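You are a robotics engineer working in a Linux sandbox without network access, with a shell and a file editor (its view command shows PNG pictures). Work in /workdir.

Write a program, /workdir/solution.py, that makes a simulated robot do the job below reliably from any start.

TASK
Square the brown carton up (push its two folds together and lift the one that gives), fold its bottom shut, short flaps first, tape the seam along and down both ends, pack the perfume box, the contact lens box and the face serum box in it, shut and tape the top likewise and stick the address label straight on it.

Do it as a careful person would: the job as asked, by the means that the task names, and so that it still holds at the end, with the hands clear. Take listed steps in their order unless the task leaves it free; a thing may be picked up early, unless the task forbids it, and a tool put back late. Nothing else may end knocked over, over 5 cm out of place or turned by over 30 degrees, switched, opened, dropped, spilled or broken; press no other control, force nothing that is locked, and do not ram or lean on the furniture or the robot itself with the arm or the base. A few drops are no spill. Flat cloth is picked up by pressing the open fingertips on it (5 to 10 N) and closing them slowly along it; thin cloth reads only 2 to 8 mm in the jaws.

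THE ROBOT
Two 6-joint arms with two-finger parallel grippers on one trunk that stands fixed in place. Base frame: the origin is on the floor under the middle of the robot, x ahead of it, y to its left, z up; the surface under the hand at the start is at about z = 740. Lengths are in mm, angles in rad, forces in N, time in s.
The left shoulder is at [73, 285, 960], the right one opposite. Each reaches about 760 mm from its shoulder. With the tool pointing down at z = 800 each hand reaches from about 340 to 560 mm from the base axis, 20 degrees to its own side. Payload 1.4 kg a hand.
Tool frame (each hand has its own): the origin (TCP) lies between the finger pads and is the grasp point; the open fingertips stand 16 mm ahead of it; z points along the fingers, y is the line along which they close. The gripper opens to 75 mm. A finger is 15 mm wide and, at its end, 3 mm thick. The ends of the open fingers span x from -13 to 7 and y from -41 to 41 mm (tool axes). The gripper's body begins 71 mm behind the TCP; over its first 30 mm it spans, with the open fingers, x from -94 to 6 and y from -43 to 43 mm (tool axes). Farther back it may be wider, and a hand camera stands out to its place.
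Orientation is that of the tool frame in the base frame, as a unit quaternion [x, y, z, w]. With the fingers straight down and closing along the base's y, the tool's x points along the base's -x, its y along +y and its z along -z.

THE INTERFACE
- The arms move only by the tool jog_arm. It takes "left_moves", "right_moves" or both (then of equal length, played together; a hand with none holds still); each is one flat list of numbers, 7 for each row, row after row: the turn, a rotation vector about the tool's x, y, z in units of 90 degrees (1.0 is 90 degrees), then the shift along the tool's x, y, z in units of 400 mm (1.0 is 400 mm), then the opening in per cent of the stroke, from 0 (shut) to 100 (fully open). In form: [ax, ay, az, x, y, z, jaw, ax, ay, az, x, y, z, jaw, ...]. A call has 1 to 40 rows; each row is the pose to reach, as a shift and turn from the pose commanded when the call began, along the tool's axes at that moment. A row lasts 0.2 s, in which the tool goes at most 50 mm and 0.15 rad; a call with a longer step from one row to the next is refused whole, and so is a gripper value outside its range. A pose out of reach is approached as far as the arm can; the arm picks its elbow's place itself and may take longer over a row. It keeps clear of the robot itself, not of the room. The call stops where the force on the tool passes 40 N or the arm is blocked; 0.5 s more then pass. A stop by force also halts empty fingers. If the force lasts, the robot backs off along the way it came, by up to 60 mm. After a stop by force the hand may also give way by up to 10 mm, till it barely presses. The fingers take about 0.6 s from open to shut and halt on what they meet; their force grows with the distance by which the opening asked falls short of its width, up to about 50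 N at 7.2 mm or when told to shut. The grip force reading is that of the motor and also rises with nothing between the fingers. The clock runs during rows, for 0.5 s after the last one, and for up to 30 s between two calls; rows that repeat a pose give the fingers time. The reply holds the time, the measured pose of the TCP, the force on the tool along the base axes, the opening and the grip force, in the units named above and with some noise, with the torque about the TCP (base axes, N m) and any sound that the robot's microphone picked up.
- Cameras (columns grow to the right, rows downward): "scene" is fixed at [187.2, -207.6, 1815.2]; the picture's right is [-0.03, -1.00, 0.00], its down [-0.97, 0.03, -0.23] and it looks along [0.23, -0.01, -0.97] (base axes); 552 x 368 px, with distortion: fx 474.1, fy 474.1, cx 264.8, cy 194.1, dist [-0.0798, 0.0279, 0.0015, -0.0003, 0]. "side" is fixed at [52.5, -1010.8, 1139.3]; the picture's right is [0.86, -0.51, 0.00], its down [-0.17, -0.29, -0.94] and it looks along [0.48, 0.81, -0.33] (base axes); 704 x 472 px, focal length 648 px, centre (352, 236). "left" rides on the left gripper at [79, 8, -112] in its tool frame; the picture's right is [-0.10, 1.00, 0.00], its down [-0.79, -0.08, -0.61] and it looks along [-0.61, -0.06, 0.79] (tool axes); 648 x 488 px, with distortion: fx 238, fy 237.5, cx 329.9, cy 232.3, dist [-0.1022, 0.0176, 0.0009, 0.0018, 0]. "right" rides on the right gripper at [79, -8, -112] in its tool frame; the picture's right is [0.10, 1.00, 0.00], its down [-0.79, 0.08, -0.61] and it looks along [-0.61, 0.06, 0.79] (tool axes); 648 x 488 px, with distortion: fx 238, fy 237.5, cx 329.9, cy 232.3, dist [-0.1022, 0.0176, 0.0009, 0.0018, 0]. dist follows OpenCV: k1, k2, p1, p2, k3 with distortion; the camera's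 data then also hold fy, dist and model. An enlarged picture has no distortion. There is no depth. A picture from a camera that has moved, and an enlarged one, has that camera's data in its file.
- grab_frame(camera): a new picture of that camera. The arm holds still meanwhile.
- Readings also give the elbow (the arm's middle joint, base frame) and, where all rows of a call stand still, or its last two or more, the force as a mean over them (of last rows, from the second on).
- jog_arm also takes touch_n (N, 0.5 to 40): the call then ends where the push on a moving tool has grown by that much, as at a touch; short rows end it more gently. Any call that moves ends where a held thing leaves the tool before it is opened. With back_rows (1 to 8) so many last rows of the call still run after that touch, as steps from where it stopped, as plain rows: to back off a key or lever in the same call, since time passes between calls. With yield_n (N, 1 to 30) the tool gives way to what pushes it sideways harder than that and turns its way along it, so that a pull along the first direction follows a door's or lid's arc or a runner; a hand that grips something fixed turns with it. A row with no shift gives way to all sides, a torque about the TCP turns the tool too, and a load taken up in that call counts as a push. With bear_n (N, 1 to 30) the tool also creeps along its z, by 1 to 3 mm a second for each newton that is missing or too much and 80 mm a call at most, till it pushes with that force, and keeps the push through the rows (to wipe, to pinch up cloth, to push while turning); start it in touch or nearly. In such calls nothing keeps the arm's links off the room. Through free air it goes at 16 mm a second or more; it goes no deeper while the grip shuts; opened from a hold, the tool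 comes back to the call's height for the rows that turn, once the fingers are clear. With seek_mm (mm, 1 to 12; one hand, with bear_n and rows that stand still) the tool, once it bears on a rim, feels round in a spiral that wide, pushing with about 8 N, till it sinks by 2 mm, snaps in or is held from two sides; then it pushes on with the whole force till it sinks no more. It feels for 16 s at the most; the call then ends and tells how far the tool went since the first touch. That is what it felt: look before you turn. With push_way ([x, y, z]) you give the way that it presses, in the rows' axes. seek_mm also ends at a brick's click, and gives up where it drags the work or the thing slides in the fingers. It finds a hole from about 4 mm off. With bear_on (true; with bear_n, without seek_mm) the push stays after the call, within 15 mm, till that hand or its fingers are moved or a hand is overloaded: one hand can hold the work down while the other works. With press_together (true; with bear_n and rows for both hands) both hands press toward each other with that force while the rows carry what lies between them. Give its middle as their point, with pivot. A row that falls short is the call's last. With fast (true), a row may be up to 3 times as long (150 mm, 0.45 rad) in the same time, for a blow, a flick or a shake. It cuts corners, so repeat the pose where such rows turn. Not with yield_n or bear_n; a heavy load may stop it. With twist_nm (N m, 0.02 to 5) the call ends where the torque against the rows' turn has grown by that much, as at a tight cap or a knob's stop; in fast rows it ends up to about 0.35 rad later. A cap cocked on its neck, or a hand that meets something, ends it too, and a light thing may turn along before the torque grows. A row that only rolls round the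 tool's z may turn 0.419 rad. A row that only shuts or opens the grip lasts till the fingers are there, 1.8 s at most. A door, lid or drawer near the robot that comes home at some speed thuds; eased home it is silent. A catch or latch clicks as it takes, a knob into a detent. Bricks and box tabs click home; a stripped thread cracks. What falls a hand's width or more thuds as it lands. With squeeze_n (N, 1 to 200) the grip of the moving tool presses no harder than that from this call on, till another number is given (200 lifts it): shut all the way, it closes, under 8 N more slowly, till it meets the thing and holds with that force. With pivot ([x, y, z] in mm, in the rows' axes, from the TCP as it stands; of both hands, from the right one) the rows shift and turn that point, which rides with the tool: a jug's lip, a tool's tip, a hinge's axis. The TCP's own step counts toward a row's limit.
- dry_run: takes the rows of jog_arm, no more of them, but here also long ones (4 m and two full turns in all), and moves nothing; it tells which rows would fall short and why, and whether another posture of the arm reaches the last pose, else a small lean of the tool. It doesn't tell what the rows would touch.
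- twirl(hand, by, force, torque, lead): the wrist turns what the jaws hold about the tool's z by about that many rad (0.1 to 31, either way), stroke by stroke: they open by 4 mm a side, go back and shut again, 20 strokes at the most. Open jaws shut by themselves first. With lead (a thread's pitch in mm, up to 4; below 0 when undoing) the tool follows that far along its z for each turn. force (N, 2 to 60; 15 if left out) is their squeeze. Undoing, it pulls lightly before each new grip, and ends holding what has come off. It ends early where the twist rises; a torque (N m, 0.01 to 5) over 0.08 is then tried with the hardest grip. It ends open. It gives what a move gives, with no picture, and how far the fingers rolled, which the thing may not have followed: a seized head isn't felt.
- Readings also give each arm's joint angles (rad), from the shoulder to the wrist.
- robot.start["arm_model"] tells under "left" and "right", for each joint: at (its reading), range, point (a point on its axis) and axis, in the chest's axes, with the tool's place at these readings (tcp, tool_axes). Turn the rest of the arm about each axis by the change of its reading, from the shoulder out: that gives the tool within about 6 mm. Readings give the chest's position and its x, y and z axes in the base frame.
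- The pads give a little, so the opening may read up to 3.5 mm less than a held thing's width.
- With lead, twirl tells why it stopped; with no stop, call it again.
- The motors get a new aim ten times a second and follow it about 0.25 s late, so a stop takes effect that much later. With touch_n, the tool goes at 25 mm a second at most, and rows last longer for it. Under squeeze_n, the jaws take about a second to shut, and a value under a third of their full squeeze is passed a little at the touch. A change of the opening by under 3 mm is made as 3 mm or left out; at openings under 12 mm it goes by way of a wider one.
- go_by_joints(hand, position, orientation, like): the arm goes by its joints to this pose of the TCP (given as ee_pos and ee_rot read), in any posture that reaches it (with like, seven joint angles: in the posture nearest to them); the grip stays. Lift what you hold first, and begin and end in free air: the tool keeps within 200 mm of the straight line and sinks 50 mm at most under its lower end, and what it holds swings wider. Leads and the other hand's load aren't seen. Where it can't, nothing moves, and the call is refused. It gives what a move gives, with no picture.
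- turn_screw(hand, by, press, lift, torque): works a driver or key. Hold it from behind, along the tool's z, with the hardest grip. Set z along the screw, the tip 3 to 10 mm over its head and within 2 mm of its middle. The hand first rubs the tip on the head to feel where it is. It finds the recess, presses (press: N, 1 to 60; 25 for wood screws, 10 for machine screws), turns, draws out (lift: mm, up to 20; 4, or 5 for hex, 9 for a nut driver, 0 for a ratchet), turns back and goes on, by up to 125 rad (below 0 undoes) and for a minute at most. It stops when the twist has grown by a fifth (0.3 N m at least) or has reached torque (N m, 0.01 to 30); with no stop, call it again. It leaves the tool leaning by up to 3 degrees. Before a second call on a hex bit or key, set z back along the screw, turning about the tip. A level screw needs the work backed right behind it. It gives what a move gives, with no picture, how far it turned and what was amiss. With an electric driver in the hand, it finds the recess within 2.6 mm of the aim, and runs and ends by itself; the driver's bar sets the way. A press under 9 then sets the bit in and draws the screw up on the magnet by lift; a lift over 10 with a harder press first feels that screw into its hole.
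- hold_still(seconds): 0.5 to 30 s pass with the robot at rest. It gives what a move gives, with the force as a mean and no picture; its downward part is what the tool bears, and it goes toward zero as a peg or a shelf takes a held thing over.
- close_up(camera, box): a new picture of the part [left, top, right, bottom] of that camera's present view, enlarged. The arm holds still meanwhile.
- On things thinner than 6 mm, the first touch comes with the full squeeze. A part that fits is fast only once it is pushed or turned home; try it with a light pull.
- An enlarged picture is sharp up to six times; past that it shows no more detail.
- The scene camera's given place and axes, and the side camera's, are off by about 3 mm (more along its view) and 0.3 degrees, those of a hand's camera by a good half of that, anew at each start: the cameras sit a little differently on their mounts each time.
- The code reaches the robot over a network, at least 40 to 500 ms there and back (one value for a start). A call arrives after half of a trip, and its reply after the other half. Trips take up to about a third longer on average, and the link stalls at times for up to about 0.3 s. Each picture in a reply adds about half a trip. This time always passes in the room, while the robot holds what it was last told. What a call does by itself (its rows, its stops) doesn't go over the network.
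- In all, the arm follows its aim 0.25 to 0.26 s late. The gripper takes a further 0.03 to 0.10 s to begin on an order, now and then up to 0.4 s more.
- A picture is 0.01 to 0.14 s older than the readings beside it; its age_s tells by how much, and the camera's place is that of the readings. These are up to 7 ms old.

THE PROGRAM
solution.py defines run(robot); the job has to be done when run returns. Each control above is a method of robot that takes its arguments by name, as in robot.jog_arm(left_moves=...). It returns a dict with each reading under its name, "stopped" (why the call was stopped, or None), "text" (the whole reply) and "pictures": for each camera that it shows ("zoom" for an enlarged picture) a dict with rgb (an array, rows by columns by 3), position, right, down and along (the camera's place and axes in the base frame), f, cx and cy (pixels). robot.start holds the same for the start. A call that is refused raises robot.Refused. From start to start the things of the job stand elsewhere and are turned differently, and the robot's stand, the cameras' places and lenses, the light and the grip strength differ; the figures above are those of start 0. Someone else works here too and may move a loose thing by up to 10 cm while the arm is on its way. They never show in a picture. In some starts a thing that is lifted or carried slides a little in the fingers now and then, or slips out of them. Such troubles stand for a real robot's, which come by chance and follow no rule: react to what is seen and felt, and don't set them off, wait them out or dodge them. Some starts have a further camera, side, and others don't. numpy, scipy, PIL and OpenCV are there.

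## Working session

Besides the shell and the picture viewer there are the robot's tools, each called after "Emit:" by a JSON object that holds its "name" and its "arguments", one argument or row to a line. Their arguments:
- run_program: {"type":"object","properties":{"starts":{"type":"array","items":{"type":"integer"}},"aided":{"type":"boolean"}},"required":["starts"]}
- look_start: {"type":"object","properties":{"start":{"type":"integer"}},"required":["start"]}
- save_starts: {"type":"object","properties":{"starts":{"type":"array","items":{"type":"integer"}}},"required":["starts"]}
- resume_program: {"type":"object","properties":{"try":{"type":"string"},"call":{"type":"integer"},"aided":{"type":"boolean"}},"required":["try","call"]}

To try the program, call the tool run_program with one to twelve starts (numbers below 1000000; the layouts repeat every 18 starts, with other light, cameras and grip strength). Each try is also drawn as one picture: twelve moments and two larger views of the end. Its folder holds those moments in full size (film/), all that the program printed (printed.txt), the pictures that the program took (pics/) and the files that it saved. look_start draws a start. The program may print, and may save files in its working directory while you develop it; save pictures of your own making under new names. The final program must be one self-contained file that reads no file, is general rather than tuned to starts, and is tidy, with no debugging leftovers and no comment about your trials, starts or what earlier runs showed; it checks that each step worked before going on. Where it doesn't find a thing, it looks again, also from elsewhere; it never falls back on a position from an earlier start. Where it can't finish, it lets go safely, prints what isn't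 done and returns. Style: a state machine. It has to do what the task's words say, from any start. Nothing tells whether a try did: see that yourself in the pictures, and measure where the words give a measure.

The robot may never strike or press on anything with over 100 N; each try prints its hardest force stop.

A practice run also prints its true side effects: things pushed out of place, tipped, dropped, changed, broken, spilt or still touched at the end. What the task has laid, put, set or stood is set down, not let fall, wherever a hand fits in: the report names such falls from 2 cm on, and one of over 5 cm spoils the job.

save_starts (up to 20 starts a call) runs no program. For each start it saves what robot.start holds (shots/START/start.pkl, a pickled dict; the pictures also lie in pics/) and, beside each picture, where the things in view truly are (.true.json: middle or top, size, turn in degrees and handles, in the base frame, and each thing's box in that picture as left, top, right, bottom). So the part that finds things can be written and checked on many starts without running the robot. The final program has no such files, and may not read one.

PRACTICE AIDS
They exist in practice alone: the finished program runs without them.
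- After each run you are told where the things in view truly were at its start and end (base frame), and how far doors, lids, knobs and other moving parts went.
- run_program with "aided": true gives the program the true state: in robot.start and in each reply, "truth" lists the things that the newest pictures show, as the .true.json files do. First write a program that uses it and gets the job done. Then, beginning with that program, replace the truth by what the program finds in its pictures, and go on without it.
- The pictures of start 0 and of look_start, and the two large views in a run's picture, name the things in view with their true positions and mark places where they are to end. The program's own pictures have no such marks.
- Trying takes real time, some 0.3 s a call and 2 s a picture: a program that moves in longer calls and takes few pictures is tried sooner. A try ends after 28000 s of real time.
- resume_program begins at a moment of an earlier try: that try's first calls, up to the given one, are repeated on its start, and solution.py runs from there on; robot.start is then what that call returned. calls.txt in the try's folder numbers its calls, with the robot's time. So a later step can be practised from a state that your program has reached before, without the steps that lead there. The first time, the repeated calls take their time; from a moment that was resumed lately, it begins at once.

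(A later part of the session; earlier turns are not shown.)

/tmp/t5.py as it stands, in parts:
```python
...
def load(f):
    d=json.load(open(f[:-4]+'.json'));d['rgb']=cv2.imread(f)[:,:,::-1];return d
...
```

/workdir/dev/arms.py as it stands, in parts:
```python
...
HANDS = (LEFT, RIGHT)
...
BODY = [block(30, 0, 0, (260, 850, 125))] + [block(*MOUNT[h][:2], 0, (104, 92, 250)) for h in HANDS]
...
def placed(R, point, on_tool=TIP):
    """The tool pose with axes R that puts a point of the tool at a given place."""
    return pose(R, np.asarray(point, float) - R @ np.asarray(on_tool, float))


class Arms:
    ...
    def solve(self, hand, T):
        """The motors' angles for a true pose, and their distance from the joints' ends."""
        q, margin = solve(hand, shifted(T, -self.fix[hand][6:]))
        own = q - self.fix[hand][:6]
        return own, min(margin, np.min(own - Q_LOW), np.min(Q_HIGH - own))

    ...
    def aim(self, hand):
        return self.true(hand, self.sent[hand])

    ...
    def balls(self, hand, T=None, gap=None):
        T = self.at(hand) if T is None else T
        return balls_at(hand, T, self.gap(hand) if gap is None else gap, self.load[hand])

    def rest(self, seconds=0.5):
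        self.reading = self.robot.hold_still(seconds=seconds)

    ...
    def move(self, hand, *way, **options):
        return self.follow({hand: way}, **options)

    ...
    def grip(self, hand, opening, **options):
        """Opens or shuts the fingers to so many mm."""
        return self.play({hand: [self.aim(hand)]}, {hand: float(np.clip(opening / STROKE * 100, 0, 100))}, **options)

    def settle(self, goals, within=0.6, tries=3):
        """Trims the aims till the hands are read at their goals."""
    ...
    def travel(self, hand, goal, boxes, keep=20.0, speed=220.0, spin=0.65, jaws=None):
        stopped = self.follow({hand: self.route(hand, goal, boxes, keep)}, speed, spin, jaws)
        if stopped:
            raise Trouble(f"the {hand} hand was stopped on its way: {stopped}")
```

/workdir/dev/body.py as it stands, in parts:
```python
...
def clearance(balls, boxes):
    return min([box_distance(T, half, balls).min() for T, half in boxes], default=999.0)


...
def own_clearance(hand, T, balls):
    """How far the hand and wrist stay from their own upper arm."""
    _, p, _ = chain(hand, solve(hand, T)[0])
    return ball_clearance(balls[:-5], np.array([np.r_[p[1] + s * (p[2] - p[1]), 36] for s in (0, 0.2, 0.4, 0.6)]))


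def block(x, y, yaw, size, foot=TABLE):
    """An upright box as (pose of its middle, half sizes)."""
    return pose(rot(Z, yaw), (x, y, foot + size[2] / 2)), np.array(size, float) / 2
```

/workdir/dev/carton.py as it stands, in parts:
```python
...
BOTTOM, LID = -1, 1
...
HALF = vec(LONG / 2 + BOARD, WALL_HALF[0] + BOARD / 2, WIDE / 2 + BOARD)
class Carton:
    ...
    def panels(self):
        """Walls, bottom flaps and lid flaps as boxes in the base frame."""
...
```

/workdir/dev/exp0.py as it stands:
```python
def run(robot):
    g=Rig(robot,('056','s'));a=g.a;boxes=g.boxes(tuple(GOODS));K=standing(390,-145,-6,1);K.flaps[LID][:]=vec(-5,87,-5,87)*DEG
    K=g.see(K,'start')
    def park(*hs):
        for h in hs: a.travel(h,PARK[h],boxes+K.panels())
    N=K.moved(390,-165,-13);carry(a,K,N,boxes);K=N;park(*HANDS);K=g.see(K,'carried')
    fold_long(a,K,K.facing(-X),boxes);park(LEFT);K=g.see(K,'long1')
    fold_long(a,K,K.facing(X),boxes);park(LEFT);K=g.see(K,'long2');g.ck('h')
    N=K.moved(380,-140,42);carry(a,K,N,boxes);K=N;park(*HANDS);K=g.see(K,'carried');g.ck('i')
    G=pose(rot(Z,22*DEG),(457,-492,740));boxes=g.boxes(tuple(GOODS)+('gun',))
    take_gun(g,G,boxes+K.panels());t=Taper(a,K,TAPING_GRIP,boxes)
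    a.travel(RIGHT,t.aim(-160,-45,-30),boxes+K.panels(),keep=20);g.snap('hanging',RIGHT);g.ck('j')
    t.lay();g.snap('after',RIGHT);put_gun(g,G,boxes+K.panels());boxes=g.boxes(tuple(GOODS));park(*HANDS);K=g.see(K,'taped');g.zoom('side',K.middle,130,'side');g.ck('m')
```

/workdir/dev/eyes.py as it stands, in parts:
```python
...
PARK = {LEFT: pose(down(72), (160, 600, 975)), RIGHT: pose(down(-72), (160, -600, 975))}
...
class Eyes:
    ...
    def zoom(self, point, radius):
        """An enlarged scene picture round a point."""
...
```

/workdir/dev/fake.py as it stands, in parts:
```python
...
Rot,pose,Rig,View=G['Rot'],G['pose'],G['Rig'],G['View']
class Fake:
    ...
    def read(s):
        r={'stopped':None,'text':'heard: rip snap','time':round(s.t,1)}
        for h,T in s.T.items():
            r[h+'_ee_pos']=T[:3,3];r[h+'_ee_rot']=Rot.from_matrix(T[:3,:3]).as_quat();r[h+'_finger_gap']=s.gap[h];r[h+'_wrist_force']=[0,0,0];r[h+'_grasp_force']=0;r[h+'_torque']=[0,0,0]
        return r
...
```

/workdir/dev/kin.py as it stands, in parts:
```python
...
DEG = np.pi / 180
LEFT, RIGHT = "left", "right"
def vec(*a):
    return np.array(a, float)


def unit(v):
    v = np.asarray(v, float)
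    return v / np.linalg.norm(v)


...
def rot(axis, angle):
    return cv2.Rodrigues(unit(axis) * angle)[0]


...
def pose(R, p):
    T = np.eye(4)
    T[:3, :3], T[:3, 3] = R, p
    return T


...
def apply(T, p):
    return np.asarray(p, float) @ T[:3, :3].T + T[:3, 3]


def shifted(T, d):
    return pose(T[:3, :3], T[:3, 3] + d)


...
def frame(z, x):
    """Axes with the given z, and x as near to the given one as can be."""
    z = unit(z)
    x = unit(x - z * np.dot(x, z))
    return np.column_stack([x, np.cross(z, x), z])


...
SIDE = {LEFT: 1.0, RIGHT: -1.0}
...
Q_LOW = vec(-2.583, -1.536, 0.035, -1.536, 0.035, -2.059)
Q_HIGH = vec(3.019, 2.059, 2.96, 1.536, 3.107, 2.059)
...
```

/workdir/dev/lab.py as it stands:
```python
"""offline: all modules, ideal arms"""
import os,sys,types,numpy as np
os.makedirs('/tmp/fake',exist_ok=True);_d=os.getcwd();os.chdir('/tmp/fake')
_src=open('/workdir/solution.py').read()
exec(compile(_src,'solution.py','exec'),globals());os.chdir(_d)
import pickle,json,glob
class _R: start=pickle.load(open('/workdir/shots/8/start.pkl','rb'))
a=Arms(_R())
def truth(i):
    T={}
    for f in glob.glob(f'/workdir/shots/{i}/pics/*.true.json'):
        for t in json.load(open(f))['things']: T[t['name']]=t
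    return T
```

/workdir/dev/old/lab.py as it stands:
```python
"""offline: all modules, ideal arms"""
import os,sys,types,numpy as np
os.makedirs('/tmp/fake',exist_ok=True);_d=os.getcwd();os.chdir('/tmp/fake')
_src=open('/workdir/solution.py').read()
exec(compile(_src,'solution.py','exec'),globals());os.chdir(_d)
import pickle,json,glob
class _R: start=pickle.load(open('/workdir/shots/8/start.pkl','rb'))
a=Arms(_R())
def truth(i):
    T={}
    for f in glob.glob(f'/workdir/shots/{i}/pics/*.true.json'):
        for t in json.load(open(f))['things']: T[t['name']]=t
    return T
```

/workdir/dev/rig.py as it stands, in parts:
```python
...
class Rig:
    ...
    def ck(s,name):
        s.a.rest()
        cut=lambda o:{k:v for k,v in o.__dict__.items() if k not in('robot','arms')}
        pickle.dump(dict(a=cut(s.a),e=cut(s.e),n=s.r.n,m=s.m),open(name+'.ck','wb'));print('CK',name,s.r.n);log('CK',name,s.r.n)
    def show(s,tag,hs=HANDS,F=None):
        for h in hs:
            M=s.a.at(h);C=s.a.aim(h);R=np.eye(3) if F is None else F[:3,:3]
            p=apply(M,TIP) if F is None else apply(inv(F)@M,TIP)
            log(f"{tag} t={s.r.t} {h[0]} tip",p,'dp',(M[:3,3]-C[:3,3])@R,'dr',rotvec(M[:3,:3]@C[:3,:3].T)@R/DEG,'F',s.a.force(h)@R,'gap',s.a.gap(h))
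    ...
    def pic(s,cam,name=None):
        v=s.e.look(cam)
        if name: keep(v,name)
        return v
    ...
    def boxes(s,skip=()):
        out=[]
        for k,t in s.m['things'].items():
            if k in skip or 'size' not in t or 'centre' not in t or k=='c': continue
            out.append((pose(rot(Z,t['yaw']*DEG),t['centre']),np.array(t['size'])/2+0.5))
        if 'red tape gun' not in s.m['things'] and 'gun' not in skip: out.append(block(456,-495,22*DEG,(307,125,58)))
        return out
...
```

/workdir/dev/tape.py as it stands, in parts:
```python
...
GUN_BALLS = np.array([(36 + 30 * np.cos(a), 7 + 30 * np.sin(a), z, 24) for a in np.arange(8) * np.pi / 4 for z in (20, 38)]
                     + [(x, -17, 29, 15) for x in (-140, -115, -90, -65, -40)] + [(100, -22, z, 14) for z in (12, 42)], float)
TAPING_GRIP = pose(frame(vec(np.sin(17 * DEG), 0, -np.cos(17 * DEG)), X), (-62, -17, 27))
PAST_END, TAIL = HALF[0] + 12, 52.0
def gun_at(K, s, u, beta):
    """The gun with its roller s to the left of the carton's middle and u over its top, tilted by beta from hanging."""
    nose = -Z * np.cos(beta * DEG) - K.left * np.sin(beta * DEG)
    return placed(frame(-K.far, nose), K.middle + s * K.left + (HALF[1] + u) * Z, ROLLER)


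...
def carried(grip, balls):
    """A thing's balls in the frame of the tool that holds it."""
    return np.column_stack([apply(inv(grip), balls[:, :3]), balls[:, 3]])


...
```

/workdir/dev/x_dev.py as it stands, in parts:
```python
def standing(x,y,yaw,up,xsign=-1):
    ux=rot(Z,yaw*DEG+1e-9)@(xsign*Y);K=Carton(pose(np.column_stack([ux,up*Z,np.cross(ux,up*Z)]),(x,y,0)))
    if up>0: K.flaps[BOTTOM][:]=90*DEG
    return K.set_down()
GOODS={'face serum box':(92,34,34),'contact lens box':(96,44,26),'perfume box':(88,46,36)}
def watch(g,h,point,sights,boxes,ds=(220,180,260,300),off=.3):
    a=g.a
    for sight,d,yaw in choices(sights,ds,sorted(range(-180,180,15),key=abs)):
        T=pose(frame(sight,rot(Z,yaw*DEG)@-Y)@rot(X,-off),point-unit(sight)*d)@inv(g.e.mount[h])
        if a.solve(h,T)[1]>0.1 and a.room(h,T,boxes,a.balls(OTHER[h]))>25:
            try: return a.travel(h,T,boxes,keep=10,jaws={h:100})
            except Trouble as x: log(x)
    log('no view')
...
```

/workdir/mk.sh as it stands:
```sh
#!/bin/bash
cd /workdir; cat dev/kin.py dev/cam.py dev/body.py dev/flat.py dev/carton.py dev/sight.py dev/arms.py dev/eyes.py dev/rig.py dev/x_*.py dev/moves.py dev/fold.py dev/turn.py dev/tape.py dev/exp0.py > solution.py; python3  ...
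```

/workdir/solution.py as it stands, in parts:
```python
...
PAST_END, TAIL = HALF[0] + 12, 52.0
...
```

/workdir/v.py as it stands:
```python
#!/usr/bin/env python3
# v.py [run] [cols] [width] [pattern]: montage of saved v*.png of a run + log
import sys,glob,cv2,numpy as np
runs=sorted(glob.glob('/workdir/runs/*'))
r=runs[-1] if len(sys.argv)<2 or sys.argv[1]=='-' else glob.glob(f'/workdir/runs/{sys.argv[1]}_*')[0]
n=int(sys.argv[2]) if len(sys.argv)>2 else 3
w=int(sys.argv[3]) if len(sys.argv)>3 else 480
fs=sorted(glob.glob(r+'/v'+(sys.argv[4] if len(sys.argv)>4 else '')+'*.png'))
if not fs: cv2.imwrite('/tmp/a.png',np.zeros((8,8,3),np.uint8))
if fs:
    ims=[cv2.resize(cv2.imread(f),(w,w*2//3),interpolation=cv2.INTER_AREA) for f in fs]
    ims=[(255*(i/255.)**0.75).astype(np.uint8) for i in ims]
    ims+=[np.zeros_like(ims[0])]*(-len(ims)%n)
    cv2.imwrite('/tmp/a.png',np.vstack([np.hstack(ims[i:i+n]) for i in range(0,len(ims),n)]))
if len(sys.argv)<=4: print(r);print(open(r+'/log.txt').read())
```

```bash
cd /workdir && cat > dev/label.py <<'E'

# ---------------------------------------------------------------- the address label

# The label's frame: origin in its middle, x along it away from the end that is pinched, z up.
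LABEL_HALF, LABEL_LEVEL, BITE = vec(50, 30), 815.0, 14.0


def pinching_label(L, pitch, flip, back=0, up=0):
    """The fingers over and under the label's end, pointing down by pitch."""
    R = frame(L[:3, 0] * np.cos(pitch * DEG) - Z * np.sin(pitch * DEG), flip * L[:3, 1])
    return placed(R, apply(L, (BITE - LABEL_HALF[0] - back, 0, up)))
E
sed -i 's#dev/tape.py dev/exp0.py#dev/tape.py dev/label.py dev/exp0.py#' mk.sh && ./mk.sh && cat > /tmp/l.py <<'E'
exec(open('/workdir/dev/lab.py').read())
for i in range(18):
    t=truth(i)['address label'];L=pose(rot(Z,(t['yaw']+90)*DEG+1e-9),t['centre'])
    print(i,t['centre'][:2],t['yaw']+90,' '.join(f"{h[0]}{p}{'+-'[f<0]}:{min(a.solve(h,pinching_label(L,p,f,b,u))[1] for b,u in((0,0),(45,0),(0,100)))/DEG:.0f}" for h in HANDS for f in(1,-1) for p in(20,30)))
for yaw in(0,20,44):
    K=standing(382,-142,yaw,1)
    for s in(-1,1):
        L=pose(frame(Z,-K.left),K.middle+s*36*K.far+HALF[1]*Z)
        print('yaw',yaw,s,' '.join(f"{p}{'+-'[f<0]}:{min(a.solve(LEFT,pinching_label(L,p,f,b,u))[1] for b,u in((0,0),(45,10),(0,80)))/DEG:.0f}" for f in(1,-1) for p in(30,40)))
E
python3 /tmp/l.py
```

```text
0 [507.0, -85.0] 19.0 l20+:-19 l30+:-25 l20-:-46 l30-:-48 r20+:-2 r30+:14 r20-:5 r30-:19
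1 [618.0, 68.0] 22.0 l20+:27 l30+:31 l20-:-8 l30-:-17 r20+:24 r30+:22 r20-:36 r30-:39
2 [548.0, 67.0] -26.0 l20+:10 l30+:26 l20-:10 l30-:27 r20+:-54 r30+:-53 r20-:-37 r30-:-42
3 [602.0, 121.0] 23.0 l20+:28 l30+:36 l20-:-5 l30-:-13 r20+:22 r30+:19 r20-:37 r30-:41
4 [498.0, 150.0] 0.0 l20+:15 l30+:21 l20-:-6 l30-:8 r20+:-9 r30+:-18 r20-:26 r30-:14
5 [508.0, 10.0] 0.0 l20+:34 l30+:41 l20-:5 l30-:-2 r20+:3 r30+:-4 r20-:33 r30-:40
6 [528.0, 90.0] 9.0 l20+:32 l30+:40 l20-:3 l30-:-4 r20+:9 r30+:3 r20-:40 r30-:45
7 [498.0, 150.0] 0.0 l20+:15 l30+:21 l20-:-6 l30-:8 r20+:-9 r30+:-18 r20-:26 r30-:14
8 [535.0, 101.0] -28.0 l20+:3 l30+:19 l20-:8 l30-:23 r20+:-55 r30+:-60 r20-:-62 r30-:-61
9 [508.0, -18.0] 7.0 l20+:26 l30+:35 l20-:-8 l30-:-16 r20+:13 r30+:7 r20-:34 r30-:43
10 [482.0, 176.0] -4.0 l20+:1 l30+:11 l20-:-19 l30-:1 r20+:-21 r30+:-29 r20-:-7 r30-:-26
11 [498.0, 100.0] 0.0 l20+:27 l30+:31 l20-:6 l30-:7 r20+:-5 r30+:-14 r20-:28 r30-:36
12 [598.0, 50.0] 0.0 l20+:41 l30+:51 l20-:14 l30-:9 r20+:8 r30+:1 r20-:38 r30-:38
13 [500.0, 161.0] 18.0 l20+:27 l30+:36 l20-:-4 l30-:-11 r20+:12 r30+:6 r20-:43 r30-:47
14 [506.0, 112.0] 19.0 l20+:24 l30+:33 l20-:-13 l30-:-21 r20+:15 r30+:10 r20-:42 r30-:50
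15 [519.0, 78.0] 22.0 l20+:21 l30+:31 l20-:-24 l30-:-30 r20+:20 r30+:16 r20-:32 r30-:45
16 [542.0, 134.0] 20.0 l20+:27 l30+:35 l20-:-5 l30-:-13 r20+:17 r30+:13 r20-:42 r30-:47
17 [533.0, -17.0] -18.0 l20+:27 l30+:43 l20-:16 l30-:18 r20+:-21 r30+:-28 r20-:22 r30-:31
yaw 0 -1 30+:-3 40+:-7 30-:40 40-:48
yaw 0 1 30+:-10 40+:-14 30-:37 40-:44
yaw 20 -1 30+:21 40+:19 30-:33 40-:41
yaw 20 1 30+:14 40+:11 30-:44 40-:51
yaw 44 -1 30+:36 40+:43 30-:22 40-:20
yaw 44 1 30+:29 40+:36 30-:26 40-:28
```

```bash
cd /workdir && cat > dev/exp0.py <<'E'
def run(robot):
    g=Rig(robot,('057','m'));a=g.a;boxes=g.boxes(tuple(GOODS));K=g.m['K'];K.flaps[LID][:]=90*DEG
    for h in HANDS:
        own=SIDE[h]*K.left;p=K.middle+own*HALF[0]
        watch(g,h,p,[unit(-own-.6*Z),unit(-own-Z),unit(-own-Z+.5*K.far),unit(-own-1.5*Z)],boxes+K.panels(),(200,240,280));g.zoom(h,p,60,h+' end')
    a.travel(RIGHT,PARK[RIGHT],boxes+K.panels())
    L=pose(rot(Z,-28*DEG),(535,101,815));h=LEFT
    feeder=[block(564,86,-28*DEG,(120,118,75))];boxes=g.boxes(tuple(GOODS)+('address label','label feeder'))+feeder
    at=lambda back=0,up=0:pinching_label(L,30,1,back,up)
    a.grip(h,26,squeeze_n=200);a.travel(h,at(45),boxes+K.panels(),keep=12);a.settle({h:at(45)});g.zoom('side',L[:3,3],70,'before')
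    a.move(h,shifted(a.aim(h),45*L[:3,0]),speed=40);g.show('on',[h]);g.zoom('side',L[:3,3],70,'on')
    a.grip(h,0);a.rest();g.show('shut',[h]);g.zoom('side',L[:3,3],70,'shut')
    for up in(20,45,80,120):
        a.move(h,at(0,up),speed=30);g.show('up',[h]);g.zoom('side',L[:3,3]+up/2*Z,70,f'up{up}')
    g.zoom('scene',L[:3,3]+100*Z,110,'held');g.pic(h,'hand');g.ck('n')
E
./mk.sh && python3 dev/fake.py 2>&1 | tail -3
```

```text
no view

cpu 0.3 sim 23
```

Emit:
{"name": "resume_program", "arguments": {
  "try": "057_start8",
  "call": 805,
  "aided": true
}}

```text
start 8: the program ran to its end; ended at 1233 s after 26 calls; force stops 0; side effects: lp label is still touched; picture: runs/058_start8/film.png
truly, at the start (base frame, mm): brown carton middle [340.0, -108.0, 742.0], turned -79.0 degrees; perfume box middle [357.0, 194.0, 758.0], turned 119.0 degrees; brown carton inside top [296.0, -117.0, 818.0], turned -79.0 degrees; contact lens box middle [272.0, 184.0, 753.0], turned 95.0 degrees; face serum box middle [526.0, 264.0, 757.0], turned -100.0 degrees; address label middle [535.0, 101.0, 815.0], turned -118.0 degrees; brown carton left wall middle [334.0, -79.0, 748.0], turned to 2.0 degrees (shut 90.0, open 0.0); brown carton left bottom flap middle [251.0, -96.0, 748.0], turned to 0.0 degrees (shut 90.0, open 0.0); brown carton front bottom flap middle [253.0, -126.0, 742.0], turned to 0.0 degrees (shut 90.0, open 0.0); brown carton left top flap middle [417.0, -62.0, 748.0], turned to 0.0 degrees (shut 90.0, open 0.0); brown carton back wall middle [370.0, -255.0, 751.0], turned to 178.0 degrees (shut 90.0, open 0.0); brown carton front top flap middle [427.0, -91.0, 742.0], turned to 0.0 degrees (shut 90.0, open 0.0); brown carton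 back bottom flap middle [283.0, -273.0, 751.0], turned to 0.0 degrees (shut 90.0, open 0.0); brown carton right wall middle [376.0, -285.0, 744.0], turned to 2.0 degrees (shut 90.0, open 0.0); brown carton right bottom flap middle [293.0, -302.0, 744.0], turned to -0.0 degrees (shut 90.0, open 0.0); brown carton back top flap middle [457.0, -238.0, 751.0], turned to 0.0 degrees (shut 90.0, open 0.0)
truly, at the end (base frame, mm): brown carton middle [431.0, -80.0, 792.0], turned -47.0 degrees; address label middle [525.0, 104.0, 916.0], turned -118.0 degrees; label feeder middle [564.0, 86.0, 777.0], turned -118.0 degrees; brown carton front top flap middle [403.0, -106.0, 843.0], turned to 90.3 degrees (shut 90.0, open 0.0); brown carton left top flap middle [330.0, -83.0, 839.0], turned to 90.0 degrees (shut 90.0, open 0.0); brown carton left wall middle [303.0, -56.0, 792.0], turned to 88.8 degrees (shut 90.0, open 0.0); brown carton front bottom flap middle [403.0, -106.0, 742.0], turned to 90.0 degrees (shut 90.0, open 0.0); brown carton right top flap middle [422.0, -184.0, 839.0], turned to 90.0 degrees (shut 90.0, open 0.0); brown carton back top flap middle [349.0, -161.0, 843.0], turned to 90.3 degrees (shut 90.0, open 0.0); brown carton right wall middle [449.0, -212.0, 792.0], turned to 88.8 degrees (shut 90.0, open 0.0); brown carton back bottom flap middle [349.0, -161.0, 742.0], turned to 90.0 degrees (shut 90.0, open 0.0); brown carton back wall middle [321.0, -187.0, 792.0], turned to 91.2 degrees (shut 90.0, open 0.0); red tape gun middle [446.0, -490.0, 769.0], turned 22.0 degrees
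truly, parts that move: brown carton left wall turns from 90 (shut) to 0 (open) degrees: 2 at the start, 2 to 88.8 on the way, 88.8 at the end; brown carton left bottom flap turns from 90 (shut) to 0 (open) degrees: 0 at the start, 0 to 89.7 on the way, 89.7 at the end; brown carton front bottom flap turns from 90 (shut) to 0 (open) degrees: 0 at the start, 0 to 90 on the way, 90 at the end; brown carton left top flap turns from 90 (shut) to 0 (open) degrees: 0 at the start, 0 to 90.1 on the way, 90 at the end; brown carton back wall turns from 90 (shut) to 0 (open) degrees: 178 at the start, 91.2 to 178 on the way, 91.2 at the end; brown carton front top flap turns from 90 (shut) to 0 (open) degrees: 0 at the start, -8.4 to 90.3 on the way, 90.3 at the end; brown carton back bottom flap turns from 90 (shut) to 0 (open) degrees: 0 at the start, 0 to 90 on the way, 90 at the end; brown carton right wall turns from 90 (shut) to 0 (open) degrees: 2 at the start, 2 to 88.8 on the way, 88.8 at the end
CK n 831
```

```bash
cd /workdir && ./v.py - 3 520 | sed 's/np.float64//g; s/array//g' | cut -c1-170
```

```text
/workdir/runs/058_start8
no view
on t=1219.8 l tip [503.9 118.6 816.7] dp [1.  0.  5.7] dr [-0.5 -1.1  0.1] F [-3.8  0.9  3.5] gap 26.0
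shut t=1222.1 l tip [506.6 117.4 821.2] dp [ 3.5 -1.3 10. ] dr [-0.5 -2.1  0.4] F [-4.5  2.1  4.8] gap 0.3
up t=1224.1 l tip [504.  117.2 839.5] dp [ 0.7 -0.7  4.3] dr [-0.1 -1.   0.1] F [ 3.8 -1.1 -3.5] gap 0.3
up t=1226.1 l tip [503.2 117.7 862.9] dp [-0.1 -0.2  2.8] dr [ 0.  -0.9  0. ] F [ 2.   1.2 -3.5] gap 0.3
up t=1228.3 l tip [503.3 117.8 898.8] dp [-0.  -0.1  3.5] dr [-0.1 -1.   0.1] F [ 1.  -0.4 -3.3] gap 0.3
up t=1230.8 l tip [502.9 117.5 939. ] dp [-0.4 -0.4  3.8] dr [-0.  -0.8 -0. ] F [ 0.  -0.3 -3.1] gap 0.3
CK n 831
```

View /tmp/a.png

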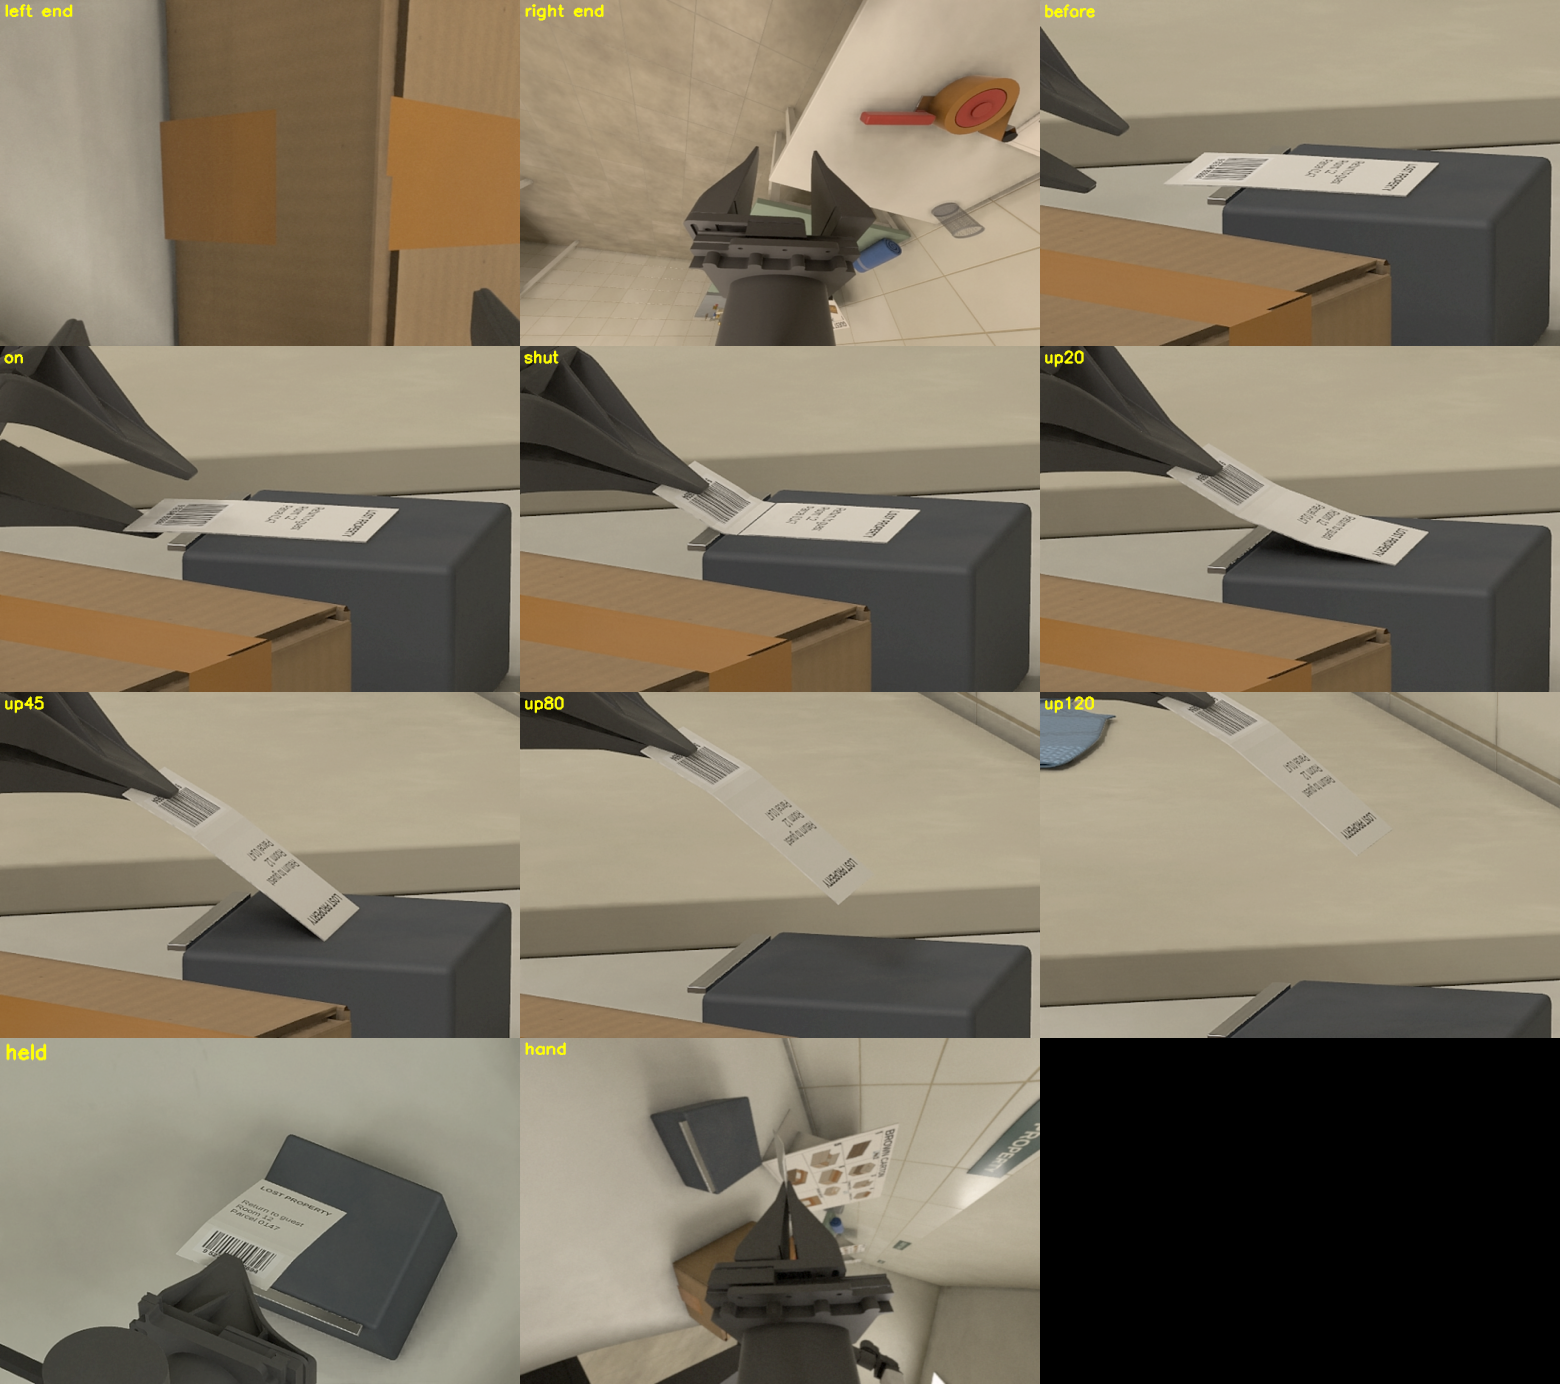

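```bash
cd /workdir
sed 's/np.float64//g; s/array//g' runs/045_start8/log.txt | cut -c1-150 | tail -42; grep -n "def run" -A32 runs/045_start8/solution.py | tail -22 | cut -c1-260
```

```text
press roller [   6.1 -115.9  -48.2] beta -29 axis [-2. -2.] F [-4.1  4.3 -0.3] read [0.4 5.  0.8]
   TEXT[386] heard: rip
up roller [   4.  -115.3   -4.2] beta -21 axis [-2. -2.] F [-4.   3.7 -0.2] read [-1.4 10.3 -0.5]
   t=482.8 at [ 376.9 -143.   866.7] x [ 64 -77   0] y [   0    0 -100] skew 89 B [90 90 90 90] L [1 0 1 0] e1 rt bt
over roller [  -3.1 -114.    30.1] beta -15 axis [-1. -2.] F [ 2.7  0.6 -2.6] read [-0.3  0.5  2.4]
in roller [ -4.4 -77.8  18.8] beta -15 axis [-2. -1.] F [ 2.5  0.8 -2.8] read [-2.   4.7 -2.4]
   TEXT[391] heard: rip
down roller [  3.1 -83.6   7.7] beta -16 axis [-2. -1.] F [-4.8 -1.  -9.3] read [  1.8   2.4 -19.9]
   TEXT[393] heard: rip
s-65 roller [ 10.6 -59.5   6.4] beta -11 axis [-1. -3.] F [-11.2  -2.2  -8.4] read [  0.5   0.1 -20.8]
s-30 roller [ 11.9 -52.    7.3] beta -4 axis [-1. -4.] F [-11.8  -0.8  -6.2] read [ -0.2   3.2 -20.6]
   TEXT[395] heard: rip, rip
s0 roller [  4.8 -23.1   5.1] beta 3 axis [-1. -4.] F [-11.3   1.1  -3.6] read [ -0.4   2.  -13.6]
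   t=497.5 at [ 376.8 -142.9  866.4] x [ 64 -76   0] y [   0    0 -100] skew 89 B [90 90 90 90] L [1 0 1 0] e1 rt bt
left off t=499.8 at [ 376.7 -142.9  866.4] x [ 64 -77   0] y [   0    0 -100] skew 89 B [90 90 90 90] L [1 0 1 0] e1 rt bt
pin (0, 58, 45, 45, -45) 22.115263951683882
pin [ 37.3   2.1 -16.7] [  7.9   5.3 -13.3]
   t=507.9 at [ 357.4 -159.   862.9] x [ 64 -77   0] y [   0    0 -100] skew 89 B [90 90 90 90] L [  1   0 -18   0] e1 ft rt
   TEXT[408] heard: rip, rip, rip
s45 roller [-1.8 58.2  6.9] beta 10 axis [-1. -3.] F [-6.6  1.3 -3.1] read [ -1.8   3.7 -12.4]
   TEXT[409] heard: rip, rip
s95 roller [ -4.8 106.7   5.7] beta 29 axis [-1. -3.] F [-6.4  3.2 -5.8] read [ -2.6  -0.5 -12.4]
ease roller [-11.3 115.9   0.3] beta 31 axis [-2. -1.] F [ 5.2 -2.7 -3.6] read [2.  3.3 3. ]
out roller [ -1.1 133.8  -3.4] beta 40 axis [-2. -2.] F [ 2.8 -1.7 -1.9] read [2.6 5.  2.2]
below roller [ -4.7 120.  -20.3] beta 46 axis [-1. -0.] F [ 2.5 -1.8 -1.4] read [ 0.   1.3 -3.6]
   TEXT[413] heard: rip
press roller [ -0.4 113.5 -14.1] beta 46 axis [ 1. -2.] F [ 0.9 -5.7 -1.4] read [ 0.5 -8.3 -2.3]
   t=524.5 at [ 357.  -159.8  862.8] x [ 65 -76   0] y [   0    0 -100] skew 89 B [90 91 90 90] L [  1   0 -19   0] e1 ft rt
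   TEXT[416] heard: rip
tail roller [  0.6 114.4 -55.4] beta 46 axis [ 1. -2.] F [ 1.4 -6.1 -1.7] read [ 1.2 -6.1 -3.3]
   t=527.3 at [ 356.8 -160.   862.9] x [ 64 -76   0] y [   0    0 -100] skew 89 B [90 91 90 90] L [  1   0 -19   0] e1 ft rt
CK k 420
   TEXT[421] heard: snap
b42 roller [ -0.3 114.8 -53.3] beta 38 axis [ 0. -1.] F [-0.9 -4.7 -0.3] read [ 1.5 -9.   1.4]
   t=530.6 at [ 356.9 -160.   862.9] x [ 64 -76   0] y [   0    0 -100] skew 89 B [90 91 90 90] L [  1   0 -19   0] e1 ft rt
away roller [ -1.3 134.7 -34.6] beta 15 axis [ 0. -1.] F [ 2.8 -0.3 -3.9] read [-0.8 -2.1  4.4]
up roller [ -2.6 132.6  76. ] beta 15 axis [ 0. -1.] F [ 2.6 -0.3 -3.5] read [2.5 1.8 5.1]
free t=536.8 at [ 356.8 -160.1  862.9] x [ 64 -77   0] y [   0    0 -100] skew 89 B [90 91 90 90] L [  1   0 -19   0] e1 ft rt
released t=543.7 at [ 364.6 -149.4  865.8] x [ 65 -76   0] y [   0    0 -100] skew 89 B [90 91 90 90] L [ 1  0 -9  0] e1 ft rt
   TEXT[432] left hand out of reach, approached as far as the arm can: row 18 (row 18: the arm would meet the robot's body; short by 6.0 mm and 0.035 
an arm fell short of its way
CK m 437
1157:def run(robot):
1158-    g=Rig(robot,('041','h'));a=g.a;K=g.carton('start');g.m['things'].pop('red tape gun',0);boxes=g.boxes(('gun',))
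1159-    h=LEFT;i=facing(K,-X);o=(68,-1);b=K.flaps[BOTTOM][i]/DEG;N=K.copy(standing(385,-150,40,-1));N.T[2,3]=K.T[2,3]
1160-    A,B=corner(K,BOTTOM,i,h,o,b),corner(N,BOTTOM,i,h,o,b)
1161-    a.move(h,A,speed=60);a.grip(h,0,squeeze_n=35);a.move(h,shifted(A,12*Z),shifted(B,12*Z),speed=60);a.move(h,B,speed=30)
1162-    a.grip(h,22,squeeze_n=200);a.move(h,corner(N,BOTTOM,i,h,o,b,45),speed=60);K=g.carton('moved',expect=N)
1163-    G=pose(rot(Z,22*DEG),(456,-495,740))
1164-    H=take_gun(g,G,boxes+K.panels(),17);g.m['H']=H;t=Taper(g,K)
1165-    a.travel(RIGHT,t.aim(-160,-45,-30),boxes+K.panels(),keep=20)
1166-    K=flatten(g,K,BOTTOM,boxes,s=60);g.ck('j')
1167-    t=lay(g,K,boxes);g.ck('k');cut(t)
1168-    lead(t,'away',[(HALF[0]+45,-50,15)]);lead(t,'up',[(HALF[0]+45,60,15)],60);K=g.carton('free')
1169-    a.travel(RIGHT,t.aim(-100,60,-10),boxes+K.panels(),keep=20);a.move(LEFT,pin(K,*g.m['pin'],30),speed=50);K=g.carton('released')
1170-    p=K.T[:3,3]+t.left*108+25*Z
1171-    watch(g,LEFT,p,[t.axes@vec(0,-1,-.5),t.axes@vec(-.4,-1,-.6)],boxes+K.panels(),(260,300,220));g.zoom(LEFT,p,110,'tail');g.zoom('scene',K.T[:3,3]+50*Z,130,'end');g.zoom('side',K.T[:3,3]+20*Z,130,'end');g.ck('m')
```

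```bash
cd /workdir && cat > /tmp/l.py <<'E'
exec(open('/workdir/dev/lab.py').read())
a.load[RIGHT]=carried(TAPING_GRIP,GUN_BALLS)
def m(K,stop,grip=TAPING_GRIP):
    T=gun_at(K,*stop)@grip;q,mg=a.solve(RIGHT,T);lim=np.minimum(q-Q_LOW,Q_HIGH-q)
    b=a.balls(RIGHT,T,22)
    return f"{mg/DEG:4.0f}j{lim.argmin()+1 if lim.min()-mg<1e-6 else 0}/{min(clearance(b,BODY),own_clearance(RIGHT,T,b),99):2.0f}"
for up in(1,-1):
  for x,y in((380,-140),(380,-200),(420,-140),(360,-80)):
    for yaw in(30,40,50,60):
        K=standing(x,y,yaw,up)
        print(up,x,y,yaw,'R',m(K,(-160,-45,-30)),m(K,(-120,-52,-20)),'L',*[m(K,(PAST_END-10,-52,b)) for b in(50,60,70)],'|',m(K,(PAST_END+8,12,60)))
E
python3 /tmp/l.py
```

```text
1 380 -140 30 R   24j5/99   33j5/99 L   23j5/33   18j5/14   14j5/-9 |   17j5/75
1 380 -140 40 R   20j5/99   27j5/99 L   28j5/33   22j5/14   18j5/-9 |   20j5/78
1 380 -140 50 R   17j5/99   22j5/99 L   16j3/33   19j3/14   15j4/-9 |   24j5/65
1 380 -140 60 R  -21j0/99   18j5/99 L    3j3/33    4j3/14    3j4/-9 |   14j3/55
1 380 -200 30 R   19j5/99   26j5/99 L   24j5/33   18j5/14   14j5/-9 |   17j5/78
1 380 -200 40 R   16j5/99   21j5/99 L   16j3/33   19j3/14   17j5/-9 |   20j5/78
1 380 -200 50 R    1j0/99   18j5/99 L    4j3/33    5j3/14    9j4/-9 |   15j3/65
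1 380 -200 60 R  -41j0/99   15j5/99 L   -6j3/ 2   -7j3/-5   -4j3/-9 |    5j3/35
1 420 -140 30 R   26j5/99   35j5/99 L   29j5/43   23j5/21   19j5/-1 |   22j5/79
1 420 -140 40 R   22j5/99   29j5/99 L   29j3/36   29j5/14   22j4/-9 |   27j5/78
1 420 -140 50 R   12j0/99   23j5/99 L   15j3/34   17j3/14   10j4/-9 |   25j3/78
1 420 -140 60 R  -37j0/99   19j5/99 L    3j3/33    3j3/14   -5j4/-9 |   11j3/68
1 360 -80 30 R   30j5/99   35j3/99 L   20j5/33   15j5/14   12j5/-9 |   14j5/19
1 360 -80 40 R   25j5/99   34j5/99 L   25j5/33   20j5/14   16j5/-9 |   18j5/55
1 360 -80 50 R   21j5/99   28j5/99 L   30j3/33   24j5/14   20j5/-9 |   22j5/54
1 360 -80 60 R   18j5/99   23j5/99 L   16j3/24   19j3/ 7   14j4/-15 |   26j5/47
-1 380 -140 30 R   24j5/99   33j5/99 L   23j5/99   18j5/89   14j5/66 |   17j5/99
-1 380 -140 40 R   20j5/99   27j5/99 L   28j5/99   22j5/89   18j5/66 |   20j5/99
-1 380 -140 50 R   17j0/99   22j5/99 L   26j3/99   25j3/82   21j5/65 |   24j5/99
-1 380 -140 60 R  -32j0/99   18j5/99 L   16j3/77   13j3/72   11j3/54 |   26j3/99
-1 380 -200 30 R   19j5/99   26j5/99 L   24j5/99   18j5/89   14j5/66 |   17j5/99
-1 380 -200 40 R   16j5/99   21j5/99 L   26j3/99   22j5/89   17j5/66 |   20j5/99
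-1 380 -200 50 R  -26j0/99   18j5/99 L   16j3/61   14j3/73   12j3/65 |   21j5/95
-1 380 -200 60 R  -53j0/99    4j0/99 L   10j3/20    5j3/26    0j3/20 |   20j3/54
-1 420 -140 30 R   26j5/99   35j5/99 L   29j5/99   23j5/91   19j5/68 |   22j5/99
-1 420 -140 40 R   22j5/99   29j5/99 L   35j5/99   29j5/89   24j5/66 |   27j5/99
-1 420 -140 50 R  -21j0/99   23j5/99 L   25j3/99   23j3/89   23j3/66 |   31j5/99
-1 420 -140 60 R  -48j0/99    8j0/99 L   15j3/82   11j3/66    8j3/56 |   24j3/99
-1 360 -80 30 R   30j5/99   41j5/99 L   20j5/92   15j5/40   12j5/ 5 |   14j5/83
-1 360 -80 40 R   25j5/99   34j5/99 L   25j5/99   20j5/72   16j5/37 |   18j5/99
-1 360 -80 50 R   21j5/99   28j5/99 L   30j5/87   24j5/71   20j5/53 |   22j5/99
-1 360 -80 60 R   10j0/99   23j5/99 L   26j3/79   25j3/63   23j5/45 |   26j5/99
```

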